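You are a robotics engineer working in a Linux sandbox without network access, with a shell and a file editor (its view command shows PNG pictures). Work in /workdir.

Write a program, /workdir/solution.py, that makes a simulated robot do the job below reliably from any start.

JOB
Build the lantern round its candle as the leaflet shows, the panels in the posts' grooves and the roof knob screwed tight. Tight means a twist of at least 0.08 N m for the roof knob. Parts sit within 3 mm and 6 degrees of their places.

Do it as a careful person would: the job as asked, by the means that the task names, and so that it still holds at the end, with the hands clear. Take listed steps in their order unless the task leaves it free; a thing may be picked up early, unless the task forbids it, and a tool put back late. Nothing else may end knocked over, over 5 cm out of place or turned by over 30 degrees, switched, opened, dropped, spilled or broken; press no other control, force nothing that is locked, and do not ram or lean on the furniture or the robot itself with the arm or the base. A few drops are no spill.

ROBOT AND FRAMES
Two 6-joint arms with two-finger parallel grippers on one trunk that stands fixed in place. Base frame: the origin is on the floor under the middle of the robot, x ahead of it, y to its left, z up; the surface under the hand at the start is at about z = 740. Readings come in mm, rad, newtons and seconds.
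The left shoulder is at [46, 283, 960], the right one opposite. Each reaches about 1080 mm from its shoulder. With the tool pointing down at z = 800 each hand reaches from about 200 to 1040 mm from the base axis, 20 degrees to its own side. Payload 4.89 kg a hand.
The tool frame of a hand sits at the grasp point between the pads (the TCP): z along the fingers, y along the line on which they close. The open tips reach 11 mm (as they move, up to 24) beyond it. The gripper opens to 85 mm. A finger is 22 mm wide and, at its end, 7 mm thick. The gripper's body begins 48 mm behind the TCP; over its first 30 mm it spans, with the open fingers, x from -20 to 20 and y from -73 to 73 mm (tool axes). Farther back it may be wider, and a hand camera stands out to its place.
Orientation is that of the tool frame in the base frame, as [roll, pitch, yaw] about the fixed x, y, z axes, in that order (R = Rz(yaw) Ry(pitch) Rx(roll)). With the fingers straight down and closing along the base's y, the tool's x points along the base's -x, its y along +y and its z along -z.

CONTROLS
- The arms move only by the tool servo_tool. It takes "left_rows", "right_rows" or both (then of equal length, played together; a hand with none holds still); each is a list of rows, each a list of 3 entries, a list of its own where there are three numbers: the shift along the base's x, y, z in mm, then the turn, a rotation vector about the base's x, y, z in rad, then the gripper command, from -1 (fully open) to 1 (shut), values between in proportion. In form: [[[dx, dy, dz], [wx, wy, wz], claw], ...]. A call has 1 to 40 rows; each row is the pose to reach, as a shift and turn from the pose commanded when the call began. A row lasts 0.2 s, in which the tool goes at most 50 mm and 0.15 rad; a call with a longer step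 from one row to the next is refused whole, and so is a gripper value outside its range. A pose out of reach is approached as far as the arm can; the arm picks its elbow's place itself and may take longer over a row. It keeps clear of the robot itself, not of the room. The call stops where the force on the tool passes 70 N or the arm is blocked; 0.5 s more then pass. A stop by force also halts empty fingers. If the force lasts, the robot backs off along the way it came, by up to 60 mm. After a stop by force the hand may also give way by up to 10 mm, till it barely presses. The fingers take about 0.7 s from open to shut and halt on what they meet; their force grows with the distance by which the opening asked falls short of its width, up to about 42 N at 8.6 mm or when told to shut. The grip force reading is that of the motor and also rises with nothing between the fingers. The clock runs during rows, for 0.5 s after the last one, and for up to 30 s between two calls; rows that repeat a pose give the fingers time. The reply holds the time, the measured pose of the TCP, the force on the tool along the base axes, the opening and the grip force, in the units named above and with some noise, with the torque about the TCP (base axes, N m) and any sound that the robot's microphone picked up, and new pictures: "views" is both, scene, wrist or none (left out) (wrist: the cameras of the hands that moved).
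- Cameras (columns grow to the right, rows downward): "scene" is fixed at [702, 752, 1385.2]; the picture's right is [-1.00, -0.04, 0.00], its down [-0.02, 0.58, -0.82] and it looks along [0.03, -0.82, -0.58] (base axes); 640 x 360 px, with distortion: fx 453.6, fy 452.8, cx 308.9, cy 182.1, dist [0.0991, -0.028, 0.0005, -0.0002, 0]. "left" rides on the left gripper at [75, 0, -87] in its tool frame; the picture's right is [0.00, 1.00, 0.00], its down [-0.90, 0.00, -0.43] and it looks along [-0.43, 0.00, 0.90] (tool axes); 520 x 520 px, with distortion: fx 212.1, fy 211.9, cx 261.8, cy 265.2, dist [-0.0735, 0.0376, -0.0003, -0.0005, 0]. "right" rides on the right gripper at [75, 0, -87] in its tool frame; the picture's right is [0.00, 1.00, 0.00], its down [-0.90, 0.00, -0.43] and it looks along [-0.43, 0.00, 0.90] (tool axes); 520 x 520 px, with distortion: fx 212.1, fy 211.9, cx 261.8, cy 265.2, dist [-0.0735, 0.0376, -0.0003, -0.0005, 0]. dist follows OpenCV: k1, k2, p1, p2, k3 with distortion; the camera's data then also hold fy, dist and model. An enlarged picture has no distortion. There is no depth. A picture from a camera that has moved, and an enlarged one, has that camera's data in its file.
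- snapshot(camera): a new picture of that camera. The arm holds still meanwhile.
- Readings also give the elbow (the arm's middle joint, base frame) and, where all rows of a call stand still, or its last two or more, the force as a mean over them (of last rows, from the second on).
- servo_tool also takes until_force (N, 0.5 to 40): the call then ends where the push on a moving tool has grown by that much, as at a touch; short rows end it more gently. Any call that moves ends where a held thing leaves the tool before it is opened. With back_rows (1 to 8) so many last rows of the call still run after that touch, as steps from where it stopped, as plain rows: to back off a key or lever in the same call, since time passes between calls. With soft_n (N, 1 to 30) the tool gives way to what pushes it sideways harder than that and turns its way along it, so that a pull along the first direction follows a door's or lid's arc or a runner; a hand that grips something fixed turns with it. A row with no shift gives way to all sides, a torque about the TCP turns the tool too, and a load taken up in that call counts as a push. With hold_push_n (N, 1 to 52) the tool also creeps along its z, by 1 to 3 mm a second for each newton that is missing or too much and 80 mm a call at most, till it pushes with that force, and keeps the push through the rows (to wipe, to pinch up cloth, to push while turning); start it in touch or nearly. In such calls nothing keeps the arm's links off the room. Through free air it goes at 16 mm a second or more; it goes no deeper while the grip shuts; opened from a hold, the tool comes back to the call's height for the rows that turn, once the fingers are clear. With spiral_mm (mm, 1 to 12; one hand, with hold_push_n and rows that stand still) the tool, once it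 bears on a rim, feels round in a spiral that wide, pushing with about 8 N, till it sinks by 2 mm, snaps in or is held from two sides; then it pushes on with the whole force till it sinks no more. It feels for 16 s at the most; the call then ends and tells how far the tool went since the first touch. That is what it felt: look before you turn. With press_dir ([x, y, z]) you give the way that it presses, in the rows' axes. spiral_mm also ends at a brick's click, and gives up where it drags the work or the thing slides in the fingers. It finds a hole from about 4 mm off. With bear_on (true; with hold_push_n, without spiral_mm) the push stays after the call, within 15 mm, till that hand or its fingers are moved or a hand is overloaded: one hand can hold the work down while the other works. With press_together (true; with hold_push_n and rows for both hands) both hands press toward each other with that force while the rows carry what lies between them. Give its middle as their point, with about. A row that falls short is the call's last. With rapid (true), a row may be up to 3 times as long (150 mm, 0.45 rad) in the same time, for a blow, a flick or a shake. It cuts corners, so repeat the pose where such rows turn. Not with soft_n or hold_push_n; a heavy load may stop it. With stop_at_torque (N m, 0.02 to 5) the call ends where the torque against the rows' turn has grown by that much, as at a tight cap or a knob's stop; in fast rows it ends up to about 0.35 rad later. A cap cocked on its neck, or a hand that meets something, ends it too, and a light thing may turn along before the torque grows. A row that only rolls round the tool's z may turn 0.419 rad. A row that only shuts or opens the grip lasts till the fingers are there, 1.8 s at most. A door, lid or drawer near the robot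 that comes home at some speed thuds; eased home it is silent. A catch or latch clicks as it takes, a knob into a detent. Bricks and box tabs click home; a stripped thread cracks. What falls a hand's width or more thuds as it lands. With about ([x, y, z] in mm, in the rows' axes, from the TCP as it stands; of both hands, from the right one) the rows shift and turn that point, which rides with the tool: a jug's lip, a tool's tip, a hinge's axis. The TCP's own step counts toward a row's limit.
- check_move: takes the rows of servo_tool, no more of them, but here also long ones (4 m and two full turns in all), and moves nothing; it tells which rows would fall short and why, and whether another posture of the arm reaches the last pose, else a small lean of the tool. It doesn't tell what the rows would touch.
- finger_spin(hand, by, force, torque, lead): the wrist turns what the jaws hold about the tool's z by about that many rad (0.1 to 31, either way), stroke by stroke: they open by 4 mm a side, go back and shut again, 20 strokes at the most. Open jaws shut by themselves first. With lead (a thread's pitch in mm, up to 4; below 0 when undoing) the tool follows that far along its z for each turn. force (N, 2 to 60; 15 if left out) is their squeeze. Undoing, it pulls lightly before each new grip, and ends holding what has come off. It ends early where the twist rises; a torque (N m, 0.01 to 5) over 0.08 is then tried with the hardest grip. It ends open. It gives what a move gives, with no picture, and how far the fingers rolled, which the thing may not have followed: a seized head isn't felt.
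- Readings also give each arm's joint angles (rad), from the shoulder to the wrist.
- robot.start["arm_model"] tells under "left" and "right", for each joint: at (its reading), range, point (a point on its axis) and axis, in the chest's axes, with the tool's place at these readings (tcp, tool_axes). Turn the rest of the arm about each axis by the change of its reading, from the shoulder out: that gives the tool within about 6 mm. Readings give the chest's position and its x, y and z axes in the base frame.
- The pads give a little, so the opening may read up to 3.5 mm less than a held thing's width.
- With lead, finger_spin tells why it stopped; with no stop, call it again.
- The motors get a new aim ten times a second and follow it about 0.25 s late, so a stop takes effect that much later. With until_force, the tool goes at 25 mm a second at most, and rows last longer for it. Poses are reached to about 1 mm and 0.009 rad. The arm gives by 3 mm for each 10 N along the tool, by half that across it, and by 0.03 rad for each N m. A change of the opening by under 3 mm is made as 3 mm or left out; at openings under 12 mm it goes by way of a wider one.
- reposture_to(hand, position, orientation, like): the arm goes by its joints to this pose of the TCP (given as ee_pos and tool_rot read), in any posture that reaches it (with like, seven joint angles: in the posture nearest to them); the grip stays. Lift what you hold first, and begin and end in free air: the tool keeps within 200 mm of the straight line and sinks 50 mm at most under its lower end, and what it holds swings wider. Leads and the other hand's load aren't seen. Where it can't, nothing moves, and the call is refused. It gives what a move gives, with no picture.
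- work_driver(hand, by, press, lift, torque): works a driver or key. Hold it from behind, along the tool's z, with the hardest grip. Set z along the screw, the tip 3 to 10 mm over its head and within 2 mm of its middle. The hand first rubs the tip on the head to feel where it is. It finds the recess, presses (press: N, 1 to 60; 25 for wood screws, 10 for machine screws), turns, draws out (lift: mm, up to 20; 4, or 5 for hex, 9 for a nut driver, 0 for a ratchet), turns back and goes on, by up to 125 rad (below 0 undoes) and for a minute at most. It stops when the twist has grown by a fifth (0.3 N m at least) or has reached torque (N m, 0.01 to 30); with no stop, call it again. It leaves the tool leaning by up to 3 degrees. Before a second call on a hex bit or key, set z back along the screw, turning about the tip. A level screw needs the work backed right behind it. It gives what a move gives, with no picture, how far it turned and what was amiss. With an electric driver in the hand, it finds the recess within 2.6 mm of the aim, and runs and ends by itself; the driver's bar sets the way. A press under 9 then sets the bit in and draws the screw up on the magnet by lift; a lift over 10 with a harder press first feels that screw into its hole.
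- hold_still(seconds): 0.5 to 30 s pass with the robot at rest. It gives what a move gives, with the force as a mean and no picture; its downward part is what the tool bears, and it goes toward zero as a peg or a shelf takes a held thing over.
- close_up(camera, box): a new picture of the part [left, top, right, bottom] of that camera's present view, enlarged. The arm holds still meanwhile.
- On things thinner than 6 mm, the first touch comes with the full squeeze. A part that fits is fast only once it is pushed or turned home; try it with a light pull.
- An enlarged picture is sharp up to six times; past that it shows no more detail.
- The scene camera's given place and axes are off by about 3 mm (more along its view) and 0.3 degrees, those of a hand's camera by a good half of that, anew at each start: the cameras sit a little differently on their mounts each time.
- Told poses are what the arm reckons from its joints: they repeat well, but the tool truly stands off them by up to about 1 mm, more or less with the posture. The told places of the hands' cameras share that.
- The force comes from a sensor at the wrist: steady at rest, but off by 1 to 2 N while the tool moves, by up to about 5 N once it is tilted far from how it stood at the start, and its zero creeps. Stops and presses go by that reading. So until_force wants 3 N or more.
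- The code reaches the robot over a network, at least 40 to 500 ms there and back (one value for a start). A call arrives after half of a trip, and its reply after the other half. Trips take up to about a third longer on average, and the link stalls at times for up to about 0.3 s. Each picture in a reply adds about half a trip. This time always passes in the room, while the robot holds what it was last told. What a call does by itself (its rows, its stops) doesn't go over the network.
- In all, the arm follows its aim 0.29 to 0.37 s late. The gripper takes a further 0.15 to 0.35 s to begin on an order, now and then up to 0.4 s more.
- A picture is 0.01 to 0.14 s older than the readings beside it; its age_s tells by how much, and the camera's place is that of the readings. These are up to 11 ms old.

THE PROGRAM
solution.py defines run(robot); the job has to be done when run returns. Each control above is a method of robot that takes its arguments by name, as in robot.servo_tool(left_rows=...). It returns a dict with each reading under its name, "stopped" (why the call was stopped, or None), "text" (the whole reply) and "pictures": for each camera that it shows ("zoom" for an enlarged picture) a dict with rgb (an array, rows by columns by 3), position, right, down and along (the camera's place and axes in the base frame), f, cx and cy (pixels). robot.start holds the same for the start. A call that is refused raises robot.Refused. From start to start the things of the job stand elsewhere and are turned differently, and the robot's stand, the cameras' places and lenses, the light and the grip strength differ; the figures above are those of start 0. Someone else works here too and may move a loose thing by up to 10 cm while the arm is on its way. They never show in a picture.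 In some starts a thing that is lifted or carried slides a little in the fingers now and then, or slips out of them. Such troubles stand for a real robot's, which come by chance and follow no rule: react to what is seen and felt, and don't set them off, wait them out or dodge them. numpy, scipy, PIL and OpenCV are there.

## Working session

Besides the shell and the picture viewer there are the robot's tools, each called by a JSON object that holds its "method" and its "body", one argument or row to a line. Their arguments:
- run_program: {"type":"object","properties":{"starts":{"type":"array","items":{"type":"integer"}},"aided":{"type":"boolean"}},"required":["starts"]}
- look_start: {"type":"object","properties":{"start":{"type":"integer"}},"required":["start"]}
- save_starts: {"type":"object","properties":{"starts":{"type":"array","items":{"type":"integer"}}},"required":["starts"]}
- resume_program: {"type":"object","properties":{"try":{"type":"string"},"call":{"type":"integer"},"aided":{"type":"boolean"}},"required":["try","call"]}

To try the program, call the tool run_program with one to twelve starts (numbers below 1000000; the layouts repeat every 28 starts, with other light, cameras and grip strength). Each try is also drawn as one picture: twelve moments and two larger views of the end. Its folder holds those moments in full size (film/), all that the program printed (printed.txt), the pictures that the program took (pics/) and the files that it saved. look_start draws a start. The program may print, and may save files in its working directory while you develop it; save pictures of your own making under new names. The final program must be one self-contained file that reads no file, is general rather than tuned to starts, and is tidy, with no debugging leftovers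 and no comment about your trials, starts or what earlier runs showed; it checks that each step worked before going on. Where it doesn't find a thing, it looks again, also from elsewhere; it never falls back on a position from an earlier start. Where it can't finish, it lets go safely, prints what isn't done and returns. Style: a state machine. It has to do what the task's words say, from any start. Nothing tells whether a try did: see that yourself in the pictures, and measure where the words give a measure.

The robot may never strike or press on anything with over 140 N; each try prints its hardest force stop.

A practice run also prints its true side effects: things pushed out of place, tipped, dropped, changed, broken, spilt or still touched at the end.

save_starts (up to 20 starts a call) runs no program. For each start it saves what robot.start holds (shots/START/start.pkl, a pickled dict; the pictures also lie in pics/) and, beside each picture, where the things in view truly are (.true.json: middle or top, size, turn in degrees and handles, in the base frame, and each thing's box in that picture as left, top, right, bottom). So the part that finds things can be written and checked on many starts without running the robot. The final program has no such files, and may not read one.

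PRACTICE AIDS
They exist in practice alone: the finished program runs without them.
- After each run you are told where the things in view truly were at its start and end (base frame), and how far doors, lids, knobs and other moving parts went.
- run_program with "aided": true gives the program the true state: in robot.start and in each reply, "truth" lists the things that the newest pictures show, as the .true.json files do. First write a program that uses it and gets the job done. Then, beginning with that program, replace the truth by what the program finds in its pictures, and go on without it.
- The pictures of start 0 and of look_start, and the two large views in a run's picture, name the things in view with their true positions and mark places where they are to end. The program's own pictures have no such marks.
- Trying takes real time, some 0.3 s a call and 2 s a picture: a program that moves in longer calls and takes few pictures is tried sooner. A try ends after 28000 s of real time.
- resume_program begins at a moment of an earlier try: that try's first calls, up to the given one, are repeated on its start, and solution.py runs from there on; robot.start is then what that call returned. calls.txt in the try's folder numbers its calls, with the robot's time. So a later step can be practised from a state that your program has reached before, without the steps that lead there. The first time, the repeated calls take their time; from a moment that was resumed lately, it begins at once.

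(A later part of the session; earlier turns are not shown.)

{"method": "run_program", "body": {
  "starts": [157,158,159,160,161,162,163,164,165,166,167,168]
}}

```text
start 157: the program ran to its end; ended at 1335 s after 534 calls; force stops 0; side effects: none; picture: runs/042_start157/film.png
truly, at the start (base frame, mm): candle dish middle [916.0, -184.0, 757.0], turned -175.0 degrees; pillar candle middle [926.0, -264.0, 787.0], turned -6.0 degrees; corner post middle [852.0, 263.0, 823.0], turned -90.0 degrees; crossed panel middle [770.0, 400.0, 810.0], turned -90.0 degrees; corner post middle [852.0, 197.0, 823.0], turned -180.0 degrees; crossed panel middle [820.0, 400.0, 810.0], turned -90.0 degrees; corner post middle [918.0, 263.0, 823.0], turned 0.0 degrees; crossed panel middle [870.0, 400.0, 810.0], turned -90.0 degrees; corner post middle [918.0, 197.0, 823.0], turned -90.0 degrees; crossed panel middle [920.0, 400.0, 810.0], turned -90.0 degrees; top frame middle [718.0, 227.0, 758.0], turned -90.0 degrees; lantern roof middle [725.0, -155.0, 792.0], turned -90.0 degrees; cupola dome middle [889.0, -375.0, 756.0], turned -62.0 degrees; roof knob middle [739.0, -292.0, 762.0], turned 85.0 degrees; lantern work board middle [785.0, 35.0, 754.0], turned -90.0 degrees; lantern base middle [775.0, 35.0, 764.0], turned -90.0 degrees
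truly, at the end (base frame, mm): candle dish middle [775.0, 36.0, 781.0], turned -99.0 degrees; pillar candle middle [774.0, 35.0, 816.0], turned -6.0 degrees; corner post middle [717.0, 93.0, 831.0], turned -90.0 degrees; crossed panel middle [717.0, 35.0, 836.0], turned 90.0 degrees; corner post middle [833.0, -23.0, 831.0], turned 90.0 degrees; crossed panel middle [775.0, -23.0, 836.0], turned -180.0 degrees; corner post middle [717.0, -23.0, 831.0], turned 0.0 degrees; crossed panel middle [775.0, 93.0, 836.0], turned -180.0 degrees; corner post middle [833.0, 93.0, 831.0], turned -179.0 degrees; crossed panel middle [833.0, 35.0, 836.0], turned 90.0 degrees; top frame middle [775.0, 35.0, 904.0], turned -90.0 degrees; lantern roof middle [775.0, 35.0, 948.0], turned -89.0 degrees; cupola dome middle [775.0, 35.0, 974.0], turned -40.0 degrees; roof knob middle [775.0, 35.0, 994.0], turned 42.0 degrees
Trouble: the dish has left the fingers
The lantern is built and its knob is tight.

start 158: the program ran to its end; ended at 1179 s after 524 calls; force stops 0; side effects: none; picture: runs/042_start158/film.png
truly, at the start (base frame, mm): candle dish middle [880.0, -215.0, 757.0], turned -90.0 degrees; pillar candle middle [874.0, -419.0, 787.0], turned -158.0 degrees; corner post middle [852.0, 163.0, 823.0], turned -90.0 degrees; crossed panel middle [770.0, 300.0, 810.0], turned -90.0 degrees; corner post middle [852.0, 97.0, 823.0], turned -180.0 degrees; crossed panel middle [820.0, 300.0, 810.0], turned -90.0 degrees; corner post middle [918.0, 163.0, 823.0], turned 0.0 degrees; crossed panel middle [870.0, 300.0, 810.0], turned -90.0 degrees; corner post middle [918.0, 97.0, 823.0], turned -90.0 degrees; crossed panel middle [920.0,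 300.0, 810.0], turned -90.0 degrees; top frame middle [718.0, 127.0, 758.0], turned -90.0 degrees; lantern roof middle [725.0, -255.0, 792.0], turned -90.0 degrees; cupola dome middle [738.0, -450.0, 756.0], turned -105.0 degrees; roof knob middle [861.0, -498.0, 762.0], turned 57.0 degrees; lantern base middle [775.0, -65.0, 764.0], turned -90.0 degrees; lantern work board middle [785.0, -65.0, 754.0], turned -90.0 degrees
truly, at the end (base frame, mm): candle dish middle [775.0, -64.0, 781.0], turned -90.0 degrees; pillar candle middle [775.0, -64.0, 816.0], turned -158.0 degrees; corner post middle [717.0, -123.0, 831.0], turned 0.0 degrees; crossed panel middle [717.0, -65.0, 836.0], turned 90.0 degrees; corner post middle [717.0, -7.0, 831.0], turned -90.0 degrees; crossed panel middle [775.0, -123.0, 836.0], turned -180.0 degrees; corner post middle [833.0, -123.0, 831.0], turned 91.0 degrees; crossed panel middle [775.0, -7.0, 836.0], turned -180.0 degrees; corner post middle [833.0, -7.0, 831.0], turned -180.0 degrees; crossed panel middle [833.0, -65.0, 836.0], turned -90.0 degrees; top frame middle [775.0, -65.0, 904.0], turned -90.0 degrees; lantern roof middle [775.0, -65.0, 948.0], turned -89.0 degrees; cupola dome middle [775.0, -65.0, 974.0], turned -69.0 degrees; roof knob middle [775.0, -65.0, 994.0], turned 23.0 degrees
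The lantern is built and its knob is tight.

start 159: the program ran to its end; ended at 1517 s after 574 calls; force stops 0; side effects: none; picture: runs/042_start159/film.png
truly, at the start (base frame, mm): candle dish middle [974.0, -298.0, 754.0], turned 11.0 degrees; pillar candle middle [903.0, -228.0, 787.0], turned 92.0 degrees; corner post middle [852.0, 263.0, 823.0], turned -90.0 degrees; crossed panel middle [770.0, 400.0, 810.0], turned -90.0 degrees; corner post middle [852.0, 197.0, 823.0], turned 180.0 degrees; crossed panel middle [820.0, 400.0, 810.0], turned -90.0 degrees; corner post middle [918.0, 263.0, 823.0], turned 0.0 degrees; crossed panel middle [870.0, 400.0, 810.0], turned -90.0 degrees; corner post middle [918.0, 197.0, 823.0], turned -90.0 degrees; crossed panel middle [920.0, 400.0, 810.0], turned -90.0 degrees; top frame middle [718.0, 227.0, 758.0], turned -90.0 degrees; lantern roof middle [725.0, -155.0, 792.0], turned -90.0 degrees; cupola dome middle [870.0, -360.0, 756.0], turned -20.0 degrees; roof knob middle [785.0, -400.0, 762.0], turned 139.0 degrees; door middle [0.0, -622.0, 999.0], turned to 0.0 degrees (shut 0.0, open 100.0); lantern work board middle [785.0, 35.0, 754.0], turned -90.0 degrees
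truly, at the end (base frame, mm): candle dish middle [776.0, 35.0, 781.0], turned 15.0 degrees; pillar candle middle [776.0, 35.0, 816.0], turned 93.0 degrees; corner post middle [833.0, 93.0, 831.0], turned -180.0 degrees; crossed panel middle [717.0, 35.0, 836.0], turned 90.0 degrees; corner post middle [833.0, -23.0, 831.0], turned 91.0 degrees; crossed panel middle [775.0, 93.0, 836.0], turned -180.0 degrees; corner post middle [717.0, -23.0, 831.0], turned 0.0 degrees; crossed panel middle [775.0, -23.0, 836.0], turned -180.0 degrees; corner post middle [717.0, 93.0, 831.0], turned -90.0 degrees; crossed panel middle [833.0, 35.0, 836.0], turned 90.0 degrees; top frame middle [775.0, 35.0, 904.0], turned -180.0 degrees; lantern roof middle [775.0, 35.0, 948.0], turned -89.0 degrees; cupola dome middle [775.0, 36.0, 974.0], turned 1.0 degrees; roof knob middle [775.0, 35.0, 994.0], turned 106.0 degrees
truly, parts that move: door turns from 0 (shut) to 100 (open) degrees: 0 at the start, 0 to 0 on the way, 0 at the end
Trouble: the top frame has left the fingers
Trouble: the fingers meet something on their way round the top frame
Trouble: the roof has left the fingers
The lantern is built and its knob is tight.

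start 160: the program ran to its end; ended at 1194 s after 612 calls; force stops 0; side effects: none; picture: runs/042_start160/film.png
truly, at the start (base frame, mm): candle dish middle [851.0, -283.0, 757.0], turned 170.0 degrees; pillar candle middle [815.0, -404.0, 787.0], turned -44.0 degrees; corner post middle [852.0, 163.0, 823.0], turned -90.0 degrees; crossed panel middle [770.0, 300.0, 810.0], turned -90.0 degrees; corner post middle [852.0, 97.0, 823.0], turned -180.0 degrees; crossed panel middle [820.0, 300.0, 810.0], turned -90.0 degrees; corner post middle [918.0, 163.0, 823.0], turned 0.0 degrees; crossed panel middle [870.0, 300.0, 810.0], turned -90.0 degrees; corner post middle [918.0, 97.0, 823.0], turned -90.0 degrees; crossed panel middle [920.0, 300.0, 810.0], turned -90.0 degrees; top frame middle [718.0, 127.0, 758.0], turned -90.0 degrees; lantern roof middle [725.0, -255.0, 792.0], turned -90.0 degrees; cupola dome middle [913.0, -415.0, 756.0], turned 100.0 degrees; roof knob middle [840.0, -469.0, 762.0], turned -165.0 degrees; lantern base middle [775.0, -65.0, 764.0], turned -90.0 degrees; lantern work board middle [785.0, -65.0, 754.0], turned -90.0 degrees
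truly, at the end (base frame, mm): candle dish middle [775.0, -65.0, 781.0], turned 166.0 degrees; corner post middle [717.0, -123.0, 831.0], turned 0.0 degrees; crossed panel middle [833.0, -65.0, 836.0], turned 90.0 degrees; corner post middle [717.0, -7.0, 831.0], turned -90.0 degrees; crossed panel middle [717.0, -65.0, 836.0], turned 90.0 degrees; corner post middle [833.0, -123.0, 831.0], turned 90.0 degrees; crossed panel middle [774.0, -7.0, 836.0], turned -180.0 degrees; corner post middle [833.0, -7.0, 831.0], turned -179.0 degrees; crossed panel middle [775.0, -123.0, 836.0], turned -180.0 degrees; top frame middle [775.0, -65.0, 904.0], turned -89.0 degrees; lantern roof middle [775.0, -65.0, 948.0], turned -89.0 degrees; cupola dome middle [775.0, -65.0, 974.0], turned 121.0 degrees; roof knob middle [775.0, -65.0, 994.0], turned 159.0 degrees
Trouble: the dish does not go in
The lantern is built and its knob is tight.

start 161: the program ran to its end; ended at 1105 s after 515 calls; force stops 0; side effects: none; picture: runs/042_start161/film.png
truly, at the start (base frame, mm): candle dish middle [880.0, -315.0, 757.0], turned -90.0 degrees; pillar candle middle [897.0, -576.0, 787.0], turned -38.0 degrees; corner post middle [852.0, 63.0, 823.0], turned -90.0 degrees; crossed panel middle [770.0, 200.0, 810.0], turned -90.0 degrees; corner post middle [852.0, -3.0, 823.0], turned -180.0 degrees; crossed panel middle [820.0, 200.0, 810.0], turned -90.0 degrees; corner post middle [918.0, 63.0, 823.0], turned 0.0 degrees; crossed panel middle [870.0, 200.0, 810.0], turned -90.0 degrees; corner post middle [918.0, -3.0, 823.0], turned -90.0 degrees; crossed panel middle [920.0, 200.0, 810.0], turned -90.0 degrees; top frame middle [718.0,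 27.0, 758.0], turned -90.0 degrees; lantern roof middle [725.0, -355.0, 792.0], turned -90.0 degrees; cupola dome middle [705.0, -477.0, 756.0], turned 89.0 degrees; roof knob middle [797.0, -566.0, 762.0], turned 84.0 degrees; lantern base middle [775.0, -165.0, 764.0], turned -90.0 degrees
truly, at the end (base frame, mm): candle dish middle [776.0, -165.0, 781.0], turned -90.0 degrees; pillar candle middle [776.0, -165.0, 816.0], turned 43.0 degrees; corner post middle [833.0, -107.0, 831.0], turned 180.0 degrees; crossed panel middle [833.0, -164.0, 836.0], turned -90.0 degrees; corner post middle [833.0, -223.0, 831.0], turned 91.0 degrees; crossed panel middle [775.0, -223.0, 836.0], turned -180.0 degrees; corner post middle [717.0, -107.0, 831.0], turned -89.0 degrees; crossed panel middle [717.0, -165.0, 836.0], turned -90.0 degrees; corner post middle [717.0, -223.0, 831.0], turned 0.0 degrees; crossed panel middle [775.0, -107.0, 836.0], turned 0.0 degrees; top frame middle [775.0, -165.0, 904.0], turned -90.0 degrees; lantern roof middle [775.0, -165.0, 948.0], turned -89.0 degrees; cupola dome middle [775.0, -165.0, 974.0], turned 130.0 degrees; roof knob middle [775.0, -165.0, 994.0], turned 40.0 degrees
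The lantern is built and its knob is tight.

start 162: the program ran to its end; ended at 1153 s after 513 calls; force stops 0; side effects: none; picture: runs/042_start162/film.png
truly, at the start (base frame, mm): candle dish middle [873.0, -234.0, 757.0], turned -134.0 degrees; pillar candle middle [886.0, -321.0, 787.0], turned -21.0 degrees; corner post middle [852.0, 213.0, 823.0], turned -90.0 degrees; crossed panel middle [770.0, 350.0, 810.0], turned -90.0 degrees; corner post middle [852.0, 147.0, 823.0], turned -180.0 degrees; crossed panel middle [820.0, 350.0, 810.0], turned -90.0 degrees; corner post middle [918.0, 213.0, 823.0], turned 0.0 degrees; crossed panel middle [870.0, 350.0, 810.0], turned -90.0 degrees; corner post middle [918.0, 147.0, 823.0], turned -90.0 degrees; crossed panel middle [920.0, 350.0, 810.0], turned -90.0 degrees; top frame middle [718.0, 177.0, 758.0], turned -90.0 degrees; lantern roof middle [725.0, -205.0, 792.0], turned -90.0 degrees; cupola dome middle [721.0, -411.0, 756.0], turned -109.0 degrees; roof knob middle [890.0, -400.0, 762.0], turned 170.0 degrees; lantern base middle [775.0, -15.0, 764.0], turned -90.0 degrees
truly, at the end (base frame, mm): candle dish middle [775.0, -14.0, 781.0], turned -53.0 degrees; pillar candle middle [775.0, -15.0, 816.0], turned -22.0 degrees; corner post middle [717.0, -73.0, 831.0], turned 1.0 degrees; crossed panel middle [775.0, 43.0, 836.0], turned -180.0 degrees; corner post middle [833.0, 43.0, 831.0], turned -179.0 degrees; crossed panel middle [717.0, -15.0, 836.0], turned 90.0 degrees; corner post middle [833.0, -73.0, 831.0], turned 90.0 degrees; crossed panel middle [775.0, -73.0, 836.0], turned -180.0 degrees; corner post middle [717.0, 43.0, 831.0], turned -90.0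 degrees; crossed panel middle [833.0, -15.0, 836.0], turned 90.0 degrees; top frame middle [775.0, -15.0, 904.0], turned -90.0 degrees; lantern roof middle [775.0, -15.0, 948.0], turned -89.0 degrees; cupola dome middle [775.0, -15.0, 974.0], turned -89.0 degrees; roof knob middle [775.0, -15.0, 994.0], turned 132.0 degrees
The lantern is built and its knob is tight.

start 163: the program ran to its end; ended at 1137 s after 506 calls; force stops 0; side effects: none; picture: runs/042_start163/film.png
truly, at the start (base frame, mm): candle dish middle [880.0, -215.0, 757.0], turned -90.0 degrees; pillar candle middle [809.0, -392.0, 787.0], turned -161.0 degrees; corner post middle [852.0, 163.0, 823.0], turned -90.0 degrees; crossed panel middle [770.0, 300.0, 810.0], turned -90.0 degrees; corner post middle [852.0, 97.0, 823.0], turned -180.0 degrees; crossed panel middle [820.0, 300.0, 810.0], turned -90.0 degrees; corner post middle [918.0, 163.0, 823.0], turned 0.0 degrees; crossed panel middle [870.0, 300.0, 810.0], turned -90.0 degrees; corner post middle [918.0, 97.0, 823.0], turned -90.0 degrees; crossed panel middle [920.0, 300.0, 810.0], turned -90.0 degrees; top frame middle [718.0, 127.0, 758.0], turned -90.0 degrees; lantern roof middle [725.0, -255.0, 792.0], turned -90.0 degrees; cupola dome middle [945.0, -436.0, 756.0], turned 168.0 degrees; roof knob middle [755.0, -485.0, 762.0], turned 6.0 degrees; lantern base middle [775.0, -65.0, 764.0], turned -90.0 degrees; lantern work board middle [785.0, -65.0, 754.0], turned -90.0 degrees
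truly, at the end (base frame, mm): candle dish middle [774.0, -65.0, 781.0], turned -89.0 degrees; pillar candle middle [775.0, -65.0, 816.0], turned -161.0 degrees; corner post middle [717.0, -123.0, 831.0], turned 1.0 degrees; crossed panel middle [717.0, -65.0, 836.0], turned 90.0 degrees; corner post middle [717.0, -7.0, 831.0], turned -89.0 degrees; crossed panel middle [775.0, -123.0, 836.0], turned -180.0 degrees; corner post middle [833.0, -123.0, 831.0], turned 91.0 degrees; crossed panel middle [775.0, -7.0, 836.0], turned -180.0 degrees; corner post middle [833.0, -7.0, 831.0], turned 180.0 degrees; crossed panel middle [833.0, -64.0, 836.0], turned -90.0 degrees; top frame middle [775.0, -65.0, 904.0], turned -90.0 degrees; lantern roof middle [775.0, -65.0, 948.0], turned -89.0 degrees; cupola dome middle [775.0, -65.0, 974.0], turned -170.0 degrees; roof knob middle [775.0, -65.0, 994.0], turned -28.0 degrees
The lantern is built and its knob is tight.

start 164: the program ran to its end; ended at 2666 s after 1074 calls; force stops 0; side effects: none; picture: runs/042_start164/film.png
truly, at the start (base frame, mm): candle dish middle [880.0, -315.0, 757.0], turned -90.0 degrees; pillar candle middle [846.0, -421.0, 787.0], turned 152.0 degrees; corner post middle [852.0, 63.0, 823.0], turned -90.0 degrees; crossed panel middle [770.0, 200.0, 810.0], turned -90.0 degrees; corner post middle [852.0, -3.0, 823.0], turned -180.0 degrees; crossed panel middle [820.0, 200.0, 810.0], turned -90.0 degrees; corner post middle [918.0, 63.0, 823.0], turned 0.0 degrees; crossed panel middle [870.0, 200.0, 810.0], turned -90.0 degrees; corner post middle [918.0, -3.0, 823.0], turned -90.0 degrees; crossed panel middle [920.0, 200.0, 810.0], turned -90.0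 degrees; top frame middle [718.0, 27.0, 758.0], turned -90.0 degrees; lantern roof middle [723.0, -400.0, 792.0], turned -91.0 degrees; cupola dome middle [905.0, -523.0, 756.0], turned -60.0 degrees; roof knob middle [739.0, -576.0, 762.0], turned -154.0 degrees; lantern base middle [775.0, -165.0, 764.0], turned -90.0 degrees; lantern work board middle [785.0, -165.0, 754.0], turned -90.0 degrees
truly, at the end (base frame, mm): candle dish middle [774.0, -165.0, 781.0], turned -88.0 degrees; pillar candle middle [774.0, -165.0, 816.0], turned 155.0 degrees; corner post middle [830.0, -105.0, 831.0], turned -177.0 degrees; crossed panel middle [833.0, -163.0, 836.0], turned -87.0 degrees; corner post middle [835.0, -221.0, 831.0], turned 93.0 degrees; crossed panel middle [777.0, -223.0, 836.0], turned -177.0 degrees; corner post middle [714.0, -110.0, 831.0], turned -87.0 degrees; crossed panel middle [717.0, -168.0, 836.0], turned -87.0 degrees; corner post middle [719.0, -226.0, 831.0], turned 2.0 degrees; crossed panel middle [772.0, -107.0, 836.0], turned 3.0 degrees; top frame middle [775.0, -165.0, 904.0], turned -87.0 degrees; lantern roof middle [775.0, -165.0, 948.0], turned -86.0 degrees; cupola dome middle [774.0, -164.0, 974.0], turned -23.0 degrees; roof knob middle [775.0, -165.0, 994.0], turned 70.0 degrees
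Trouble: the knob has left the fingers
Trouble: the knob does not go in
Trouble: the knob does not go in
Trouble: the knob does not go in
Trouble: the knob does not go in
The lantern is built and its knob is tight.

start 165: the program ran to its end; ended at 1152 s after 526 calls; force stops 0; side effects: none; picture: runs/042_start165/film.png
truly, at the start (base frame, mm): candle dish middle [963.0, -441.0, 757.0], turned 141.0 degrees; pillar candle middle [769.0, -517.0, 787.0], turned -38.0 degrees; corner post middle [852.0, 63.0, 823.0], turned -90.0 degrees; crossed panel middle [770.0, 200.0, 810.0], turned -90.0 degrees; corner post middle [852.0, -3.0, 823.0], turned -180.0 degrees; crossed panel middle [820.0, 200.0, 810.0], turned -90.0 degrees; corner post middle [918.0, 63.0, 823.0], turned 0.0 degrees; crossed panel middle [870.0, 200.0, 810.0], turned -90.0 degrees; corner post middle [918.0, -3.0, 823.0], turned -90.0 degrees; crossed panel middle [920.0, 200.0, 810.0], turned -90.0 degrees; top frame middle [718.0, 27.0, 758.0], turned -90.0 degrees; lantern roof middle [725.0, -355.0, 792.0], turned -90.0 degrees; cupola dome middle [848.0, -520.0, 756.0], turned -71.0 degrees; roof knob middle [676.0, -468.0, 762.0], turned 83.0 degrees; lantern work board middle [785.0, -165.0, 754.0], turned -90.0 degrees
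truly, at the end (base frame, mm): candle dish middle [775.0, -165.0, 781.0], turned 142.0 degrees; pillar candle middle [775.0, -165.0, 816.0], turned -38.0 degrees; corner post middle [833.0, -107.0, 831.0], turned -180.0 degrees; crossed panel middle [833.0, -165.0, 836.0], turned -90.0 degrees; corner post middle [833.0, -223.0, 831.0], turned 91.0 degrees; crossed panel middle [775.0, -223.0, 836.0], turned -180.0 degrees; corner post middle [717.0, -107.0, 831.0], turned -89.0 degrees; crossed panel middle [717.0, -165.0, 836.0], turned -90.0 degrees; corner post middle [717.0, -223.0, 831.0], turned 0.0 degrees; crossed panel middle [775.0, -107.0, 836.0], turned 0.0 degrees; top frame middle [775.0, -165.0, 904.0], turned -90.0 degrees; lantern roof middle [775.0, -165.0, 948.0], turned -89.0 degrees; cupola dome middle [774.0, -164.0, 974.0], turned -30.0 degrees; roof knob middle [775.0, -165.0, 994.0], turned 42.0 degrees
The lantern is built and its knob is tight.

start 166: the program ran to its end; ended at 1107 s after 510 calls; force stops 0; side effects: none; picture: runs/042_start166/film.png
truly, at the start (base frame, mm): candle dish middle [880.0, -215.0, 757.0], turned -90.0 degrees; pillar candle middle [931.0, -305.0, 787.0], turned 127.0 degrees; corner post middle [852.0, 163.0, 823.0], turned -90.0 degrees; crossed panel middle [770.0, 300.0, 810.0], turned -90.0 degrees; corner post middle [852.0, 97.0, 823.0], turned -180.0 degrees; crossed panel middle [820.0, 300.0, 810.0], turned -90.0 degrees; corner post middle [918.0, 163.0, 823.0], turned 0.0 degrees; crossed panel middle [870.0, 300.0, 810.0], turned -90.0 degrees; corner post middle [918.0, 97.0, 823.0], turned -90.0 degrees; crossed panel middle [920.0, 300.0, 810.0],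 turned -90.0 degrees; top frame middle [718.0, 127.0, 758.0], turned -90.0 degrees; lantern roof middle [725.0, -255.0, 792.0], turned -90.0 degrees; cupola dome middle [851.0, -499.0, 756.0], turned 100.0 degrees; roof knob middle [748.0, -478.0, 762.0], turned 166.0 degrees; lantern base middle [775.0, -65.0, 764.0], turned -90.0 degrees; lantern work board middle [785.0, -65.0, 754.0], turned -90.0 degrees
truly, at the end (base frame, mm): candle dish middle [775.0, -65.0, 781.0], turned -90.0 degrees; pillar candle middle [775.0, -65.0, 816.0], turned 127.0 degrees; corner post middle [717.0, -123.0, 831.0], turned 1.0 degrees; crossed panel middle [717.0, -65.0, 836.0], turned 90.0 degrees; corner post middle [717.0, -7.0, 831.0], turned -90.0 degrees; crossed panel middle [775.0, -123.0, 836.0], turned -180.0 degrees; corner post middle [833.0, -123.0, 831.0], turned 90.0 degrees; crossed panel middle [775.0, -7.0, 836.0], turned -180.0 degrees; corner post middle [833.0, -7.0, 831.0], turned 179.0 degrees; crossed panel middle [833.0, -65.0, 836.0], turned -90.0 degrees; top frame middle [775.0, -65.0, 904.0], turned -90.0 degrees; lantern roof middle [775.0, -65.0, 948.0], turned -89.0 degrees; cupola dome middle [775.0, -64.0, 974.0], turned 141.0 degrees; roof knob middle [775.0, -65.0, 994.0], turned 130.0 degrees
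The lantern is built and its knob is tight.

start 167: the program ran to its end; ended at 1140 s after 510 calls; force stops 0; side effects: none; picture: runs/042_start167/film.png
truly, at the start (base frame, mm): candle dish middle [880.0, -215.0, 757.0], turned -90.0 degrees; pillar candle middle [944.0, -341.0, 787.0], turned -137.0 degrees; corner post middle [852.0, 163.0, 823.0], turned -90.0 degrees; crossed panel middle [770.0, 300.0, 810.0], turned -90.0 degrees; corner post middle [852.0, 97.0, 823.0], turned -180.0 degrees; crossed panel middle [820.0, 300.0, 810.0], turned -90.0 degrees; corner post middle [918.0, 163.0, 823.0], turned 0.0 degrees; crossed panel middle [870.0, 300.0, 810.0], turned -90.0 degrees; corner post middle [918.0, 97.0, 823.0], turned -90.0 degrees; crossed panel middle [920.0, 300.0, 810.0], turned -90.0 degrees; top frame middle [718.0, 127.0, 758.0], turned -90.0 degrees; lantern roof middle [725.0, -255.0, 792.0], turned -90.0 degrees; cupola dome middle [836.0, -426.0, 756.0], turned 79.0 degrees; roof knob middle [764.0, -360.0, 762.0], turned 156.0 degrees; lantern work board middle [785.0, -65.0, 754.0], turned -90.0 degrees; lantern base middle [775.0, -65.0, 764.0], turned -90.0 degrees
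truly, at the end (base frame, mm): candle dish middle [775.0, -65.0, 781.0], turned -90.0 degrees; pillar candle middle [775.0, -65.0, 816.0], turned -137.0 degrees; corner post middle [717.0, -123.0, 831.0], turned 0.0 degrees; crossed panel middle [833.0, -65.0, 836.0], turned 90.0 degrees; corner post middle [717.0, -7.0, 831.0], turned -90.0 degrees; crossed panel middle [775.0, -7.0, 836.0], turned -180.0 degrees; corner post middle [833.0, -123.0, 831.0], turned 90.0 degrees; crossed panel middle [717.0, -65.0, 836.0], turned 90.0 degrees; corner post middle [833.0, -7.0, 831.0], turned -179.0 degrees; crossed panel middle [775.0, -123.0, 836.0], turned -180.0 degrees; top frame middle [775.0, -65.0, 904.0], turned -90.0 degrees; lantern roof middle [775.0, -65.0, 948.0], turned -89.0 degrees; cupola dome middle [774.0, -65.0, 974.0], turned 102.0 degrees; roof knob middle [775.0, -65.0, 994.0], turned 124.0 degrees
The lantern is built and its knob is tight.

start 168: the program ran to its end; ended at 1172 s after 511 calls; force stops 0; side effects: none; picture: runs/042_start168/film.png
truly, at the start (base frame, mm): candle dish middle [868.0, -291.0, 757.0], turned -163.0 degrees; pillar candle middle [884.0, -463.0, 787.0], turned 74.0 degrees; corner post middle [852.0, 163.0, 823.0], turned -90.0 degrees; crossed panel middle [770.0, 300.0, 810.0], turned -90.0 degrees; corner post middle [852.0, 97.0, 823.0], turned -180.0 degrees; crossed panel middle [820.0, 300.0, 810.0], turned -90.0 degrees; corner post middle [918.0, 163.0, 823.0], turned 0.0 degrees; crossed panel middle [870.0, 300.0, 810.0], turned -90.0 degrees; corner post middle [918.0, 97.0, 823.0], turned -90.0 degrees; crossed panel middle [920.0, 300.0, 810.0], turned -90.0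 degrees; top frame middle [718.0, 127.0, 758.0], turned -90.0 degrees; lantern roof middle [725.0, -255.0, 792.0], turned -90.0 degrees; cupola dome middle [925.0, -370.0, 756.0], turned -168.0 degrees; roof knob middle [818.0, -466.0, 762.0], turned -101.0 degrees; lantern base middle [775.0, -65.0, 764.0], turned -90.0 degrees; lantern work board middle [785.0, -65.0, 754.0], turned -90.0 degrees
truly, at the end (base frame, mm): candle dish middle [774.0, -65.0, 781.0], turned -164.0 degrees; pillar candle middle [775.0, -65.0, 816.0], turned 74.0 degrees; corner post middle [717.0, -123.0, 831.0], turned 0.0 degrees; crossed panel middle [833.0, -64.0, 836.0], turned 90.0 degrees; corner post middle [717.0, -7.0, 831.0], turned -90.0 degrees; crossed panel middle [775.0, -7.0, 836.0], turned -179.0 degrees; corner post middle [833.0, -123.0, 831.0], turned 90.0 degrees; crossed panel middle [717.0, -65.0, 836.0], turned 90.0 degrees; corner post middle [833.0, -7.0, 831.0], turned -180.0 degrees; crossed panel middle [775.0, -123.0, 836.0], turned -179.0 degrees; top frame middle [775.0, -65.0, 904.0], turned -90.0 degrees; lantern roof middle [775.0, -65.0, 948.0], turned -90.0 degrees; cupola dome middle [775.0, -65.0, 974.0], turned -147.0 degrees; roof knob middle [775.0, -65.0, 994.0], turned -140.0 degrees
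The lantern is built and its knob is tight.
```

View /workdir/runs/042_start164/film.png

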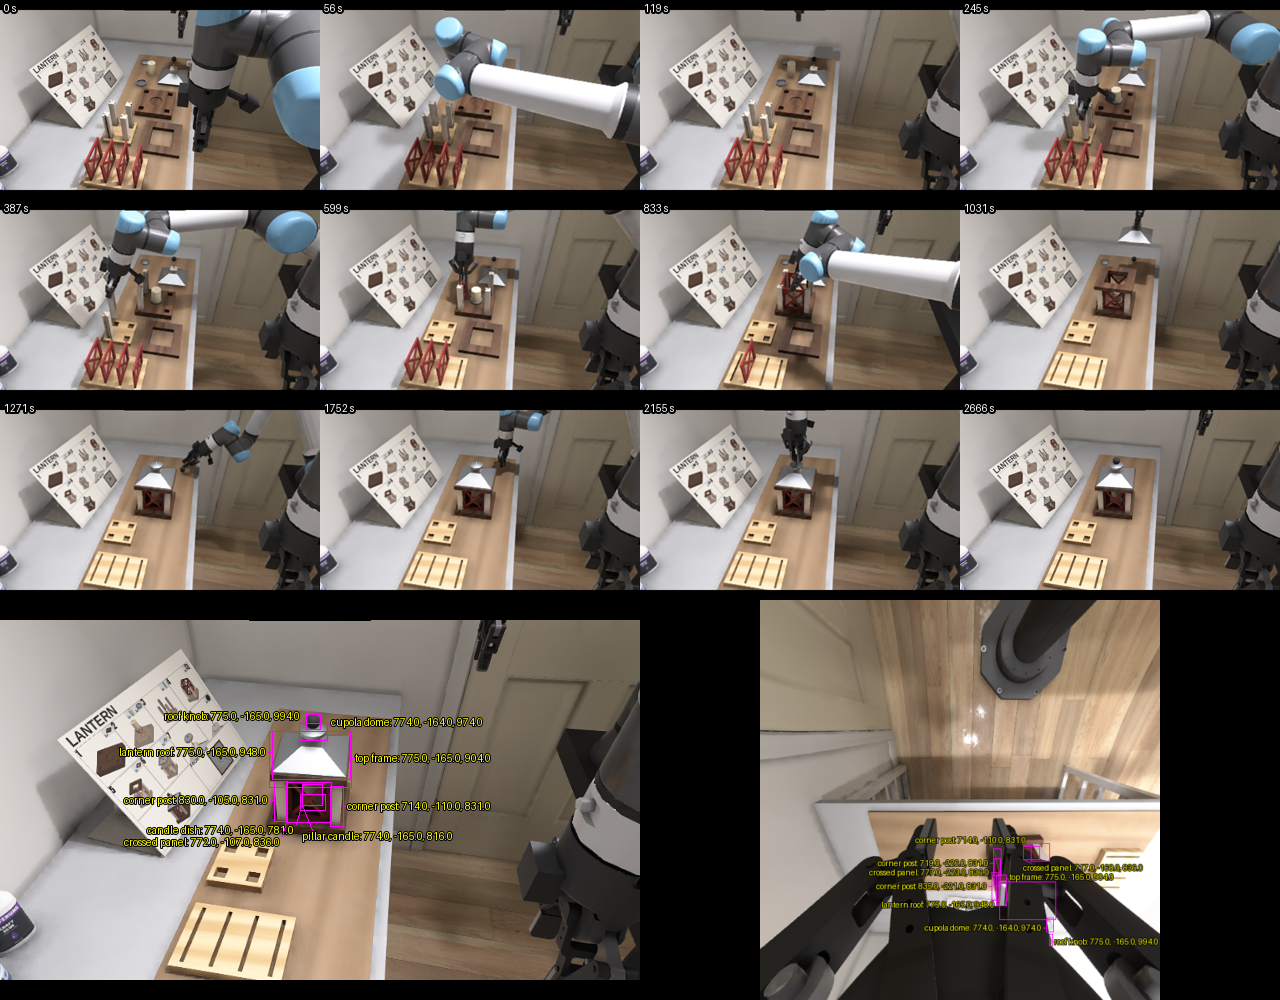

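View /workdir/runs/042_start160/film.png

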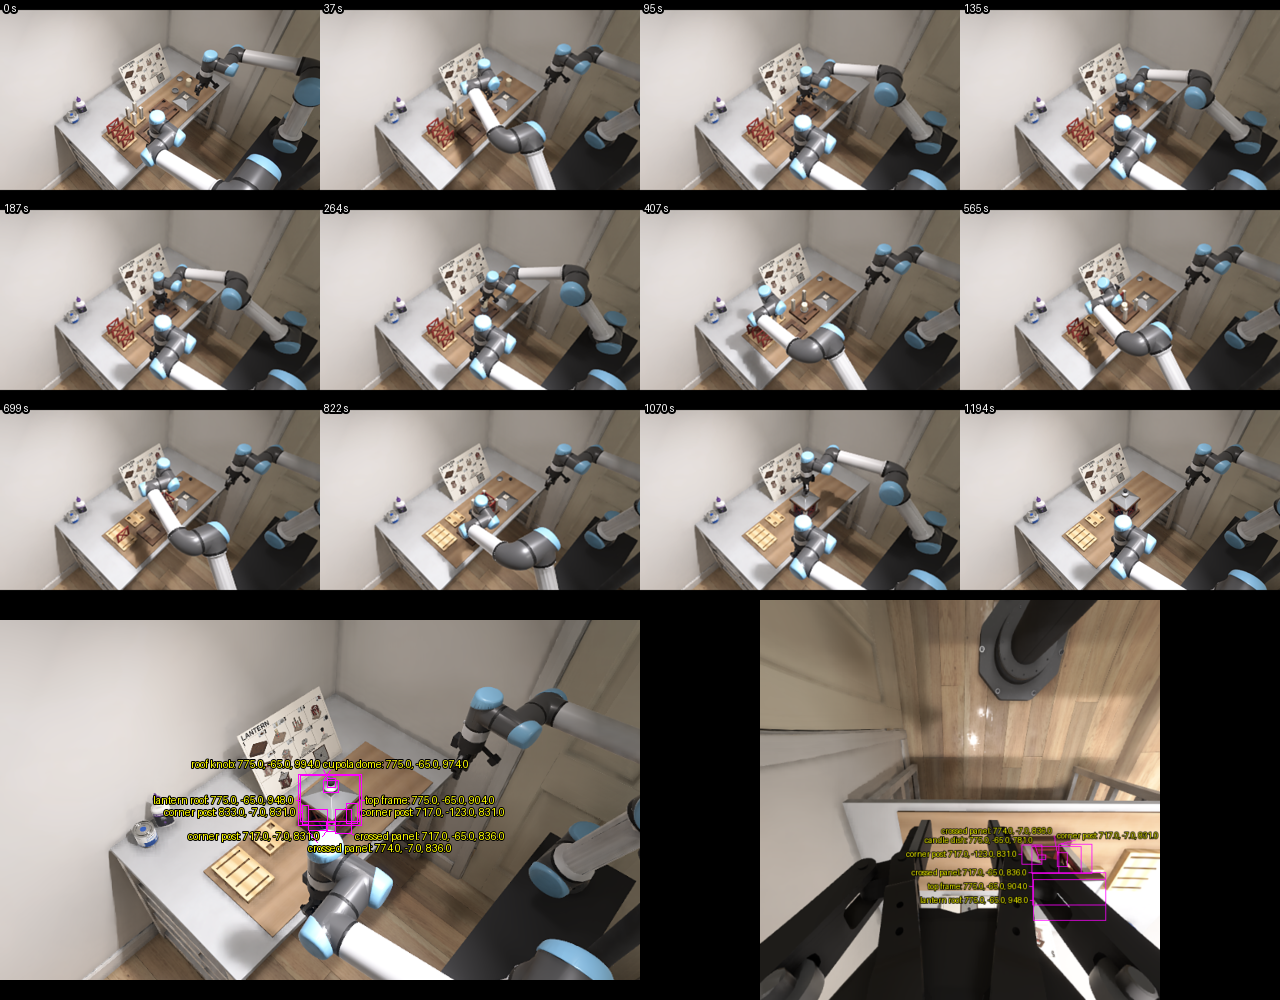

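```bash
cd /workdir/runs; ls 042_start164 042_start164/film; ls 042_start164/pics | wc -l; sed -n '478,560p' 042_start164/calls.txt | cut -c1-220
```

```text
042_start164:
calls.txt
film
film.png
pics
printed.txt
solution.py

042_start164/film:
00_0s.png
01_56s.png
02_119s.png
03_245s.png
04_387s.png
05_599s.png
06_833s.png
07_1031s.png
08_1271s.png
09_1752s.png
10_2155s.png
11_2666s.png
686
478 1114.4 s servo_tool
479 1116.4 s servo_tool
480 1116.8 s close_up
481 1119.4 s servo_tool
482 1122.2 s servo_tool
483 1122.8 s close_up
484 1131.6 s servo_tool
485 1132.1 s close_up
486 1133.0 s close_up
487 1135.3 s servo_tool
488 1137.2 s servo_tool
489 1137.7 s close_up
490 1139.6 s servo_tool
491 1142.7 s servo_tool
492 1144.9 s servo_tool
493 1146.9 s servo_tool
494 1147.4 s close_up
495 1152.1 s servo_tool
496 1154.2 s servo_tool
497 1156.6 s servo_tool
498 1159.3 s servo_tool
499 1159.8 s close_up
500 1160.6 s close_up
501 1171.8 s servo_tool
502 1172.3 s close_up
503 1173.0 s close_up
504 1178.2 s close_up
505 1194.1 s servo_tool
506 1194.6 s close_up
507 1197.6 s close_up
508 1199.8 s servo_tool
509 1200.3 s close_up
510 1203.6 s servo_tool
511 1206.7 s servo_tool
512 1208.8 s servo_tool
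513 1210.7 s servo_tool
514 1211.2 s close_up
515 1214.5 s servo_tool
516 1218.2 s servo_tool
517 1218.7 s close_up
518 1221.7 s servo_tool
519 1225.0 s servo_tool
520 1226.9 s servo_tool
521 1229.2 s servo_tool
522 1232.1 s servo_tool
523 1232.5 s close_up
524 1233.2 s close_up
525 1249.6 s servo_tool
526 1250.1 s close_up
527 1252.6 s close_up
528 1266.5 s servo_tool
529 1267.0 s close_up
530 1269.2 s close_up
531 1271.4 s servo_tool
532 1271.8 s close_up
533 1276.6 s servo_tool
534 1280.1 s servo_tool
535 1280.5 s close_up
536 1289.8 s servo_tool
537 1290.4 s close_up
538 1293.1 s close_up
539 1297.3 s servo_tool
540 1297.8 s close_up
541 1306.9 s servo_tool
542 1307.5 s close_up
543 1310.1 s close_up
544 1312.4 s servo_tool
545 1314.2 s servo_tool
546 1314.7 s close_up
547 1318.4 s servo_tool
548 1321.5 s servo_tool
549 1323.7 s servo_tool
550 1325.5 s servo_tool
551 1326.1 s close_up
552 1342.3 s servo_tool
553 1350.2 s servo_tool
554 1350.8 s close_up
555 1357.1 s servo_tool
556 1361.5 s servo_tool
557 1364.2 s servo_tool
558 1365.8 s servo_tool
559 1366.5 s close_up
560 1369.3 s servo_tool
```

```bash
cd /workdir; ls runs/042_start164/pics | sed -n '1,8p;300,310p'; cat dev/mont.py; grep -n "finger_spin" runs/042_start1*/calls.txt | cut -c1-100; ls runs/042_start160/pics | grep png | wc -l
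```

```text
000_left.json
000_left.png
000_right.json
000_right.png
000_scene.json
000_scene.png
006_zoom.json
006_zoom.png
330_zoom.png
333_zoom.json
333_zoom.png
338_zoom.json
338_zoom.png
341_zoom.json
341_zoom.png
347_zoom.json
347_zoom.png
350_zoom.json
350_zoom.png
import sys
from PIL import Image, ImageDraw
def mont(files,out,cols=3,size=None):
    ims=[Image.open(f).convert('RGB') for f in files]
    if size: ims=[i.resize((size,int(size*i.height/i.width)),Image.LANCZOS) for i in ims]
    w=max(i.width for i in ims);h=max(i.height for i in ims)
    W=Image.new('RGB',(w*min(cols,len(ims)),h*((len(ims)+cols-1)//cols)))
    for k,(i,f) in enumerate(zip(ims,files)):
        ImageDraw.Draw(i).text((3,3),f.split('/')[-1][:-4],fill=(0,255,0)); W.paste(i,((k%cols)*w,(k//cols)*h))
    W.save(out)
if __name__=='__main__':
    mont(sys.argv[4:],'/workdir/pics/'+sys.argv[1]+'.png',int(sys.argv[2]),int(sys.argv[3]) or None)
runs/042_start157/calls.txt:522:522 1202.0 s finger_spin
runs/042_start157/calls.txt:524:524 1268.0 s finger_spin
runs/042_start157/calls.txt:526:526 1307.6 s finger_spin
runs/042_start158/calls.txt:512:512 1051.4 s finger_spin
runs/042_start158/calls.txt:514:514 1116.3 s finger_spin
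runs/042_start158/calls.txt:516:516 1154.6 s finger_spin
runs/042_start159/calls.txt:562:562 1385.9 s finger_spin
runs/042_start159/calls.txt:564:564 1453.1 s finger_spin
runs/042_start159/calls.txt:566:566 1492.4 s finger_spin
runs/042_start160/calls.txt:600:600 1070.1 s finger_spin
runs/042_start160/calls.txt:602:602 1133.1 s finger_spin
runs/042_start160/calls.txt:604:604 1170.5 s finger_spin
runs/042_start161/calls.txt:503:503 978.0 s finger_spin
runs/042_start161/calls.txt:505:505 1043.0 s finger_spin
runs/042_start161/calls.txt:507:507 1081.3 s finger_spin
runs/042_start162/calls.txt:501:501 1023.0 s finger_spin
runs/042_start162/calls.txt:503:503 1089.3 s finger_spin
runs/042_start162/calls.txt:505:505 1128.6 s finger_spin
runs/042_start163/calls.txt:494:494 1008.2 s finger_spin
runs/042_start163/calls.txt:496:496 1073.2 s finger_spin
runs/042_start163/calls.txt:498:498 1110.7 s finger_spin
runs/042_start164/calls.txt:1062:1062 2536.1 s finger_spin
runs/042_start164/calls.txt:1064:1064 2601.9 s finger_spin
runs/042_start164/calls.txt:1066:1066 2639.9 s finger_spin
runs/042_start165/calls.txt:514:514 1025.0 s finger_spin
runs/042_start165/calls.txt:516:516 1090.9 s finger_spin
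runs/042_start165/calls.txt:518:518 1128.3 s finger_spin
runs/042_start166/calls.txt:498:498 978.7 s finger_spin
runs/042_start166/calls.txt:500:500 1044.2 s finger_spin
runs/042_start166/calls.txt:502:502 1081.9 s finger_spin
runs/042_start167/calls.txt:498:498 1011.2 s finger_spin
runs/042_start167/calls.txt:500:500 1077.6 s finger_spin
runs/042_start167/calls.txt:502:502 1115.3 s finger_spin
runs/042_start168/calls.txt:499:499 1047.5 s finger_spin
runs/042_start168/calls.txt:501:501 1111.1 s finger_spin
runs/042_start168/calls.txt:503:503 1148.7 s finger_spin
196
```

```bash
cd /workdir; P=runs/042_start164/pics; python3 dev/mont.py m1 8 190 $(ls $P/*_zoom.png | awk -F/ '{n=$NF+0; if(n>=486 && n<=680) print n, $0}' | sort -n | cut -d' ' -f2 | head -64); P=runs/042_start160/pics; python3 dev/mont.py m2 8 190 $(ls $P/*_zoom.png | awk -F/ '{n=$NF+0; if(n>=38 && n<=185) print n, $0}' | sort -n | cut -d' ' -f2 | head -56)
```

```text
(no output)
```

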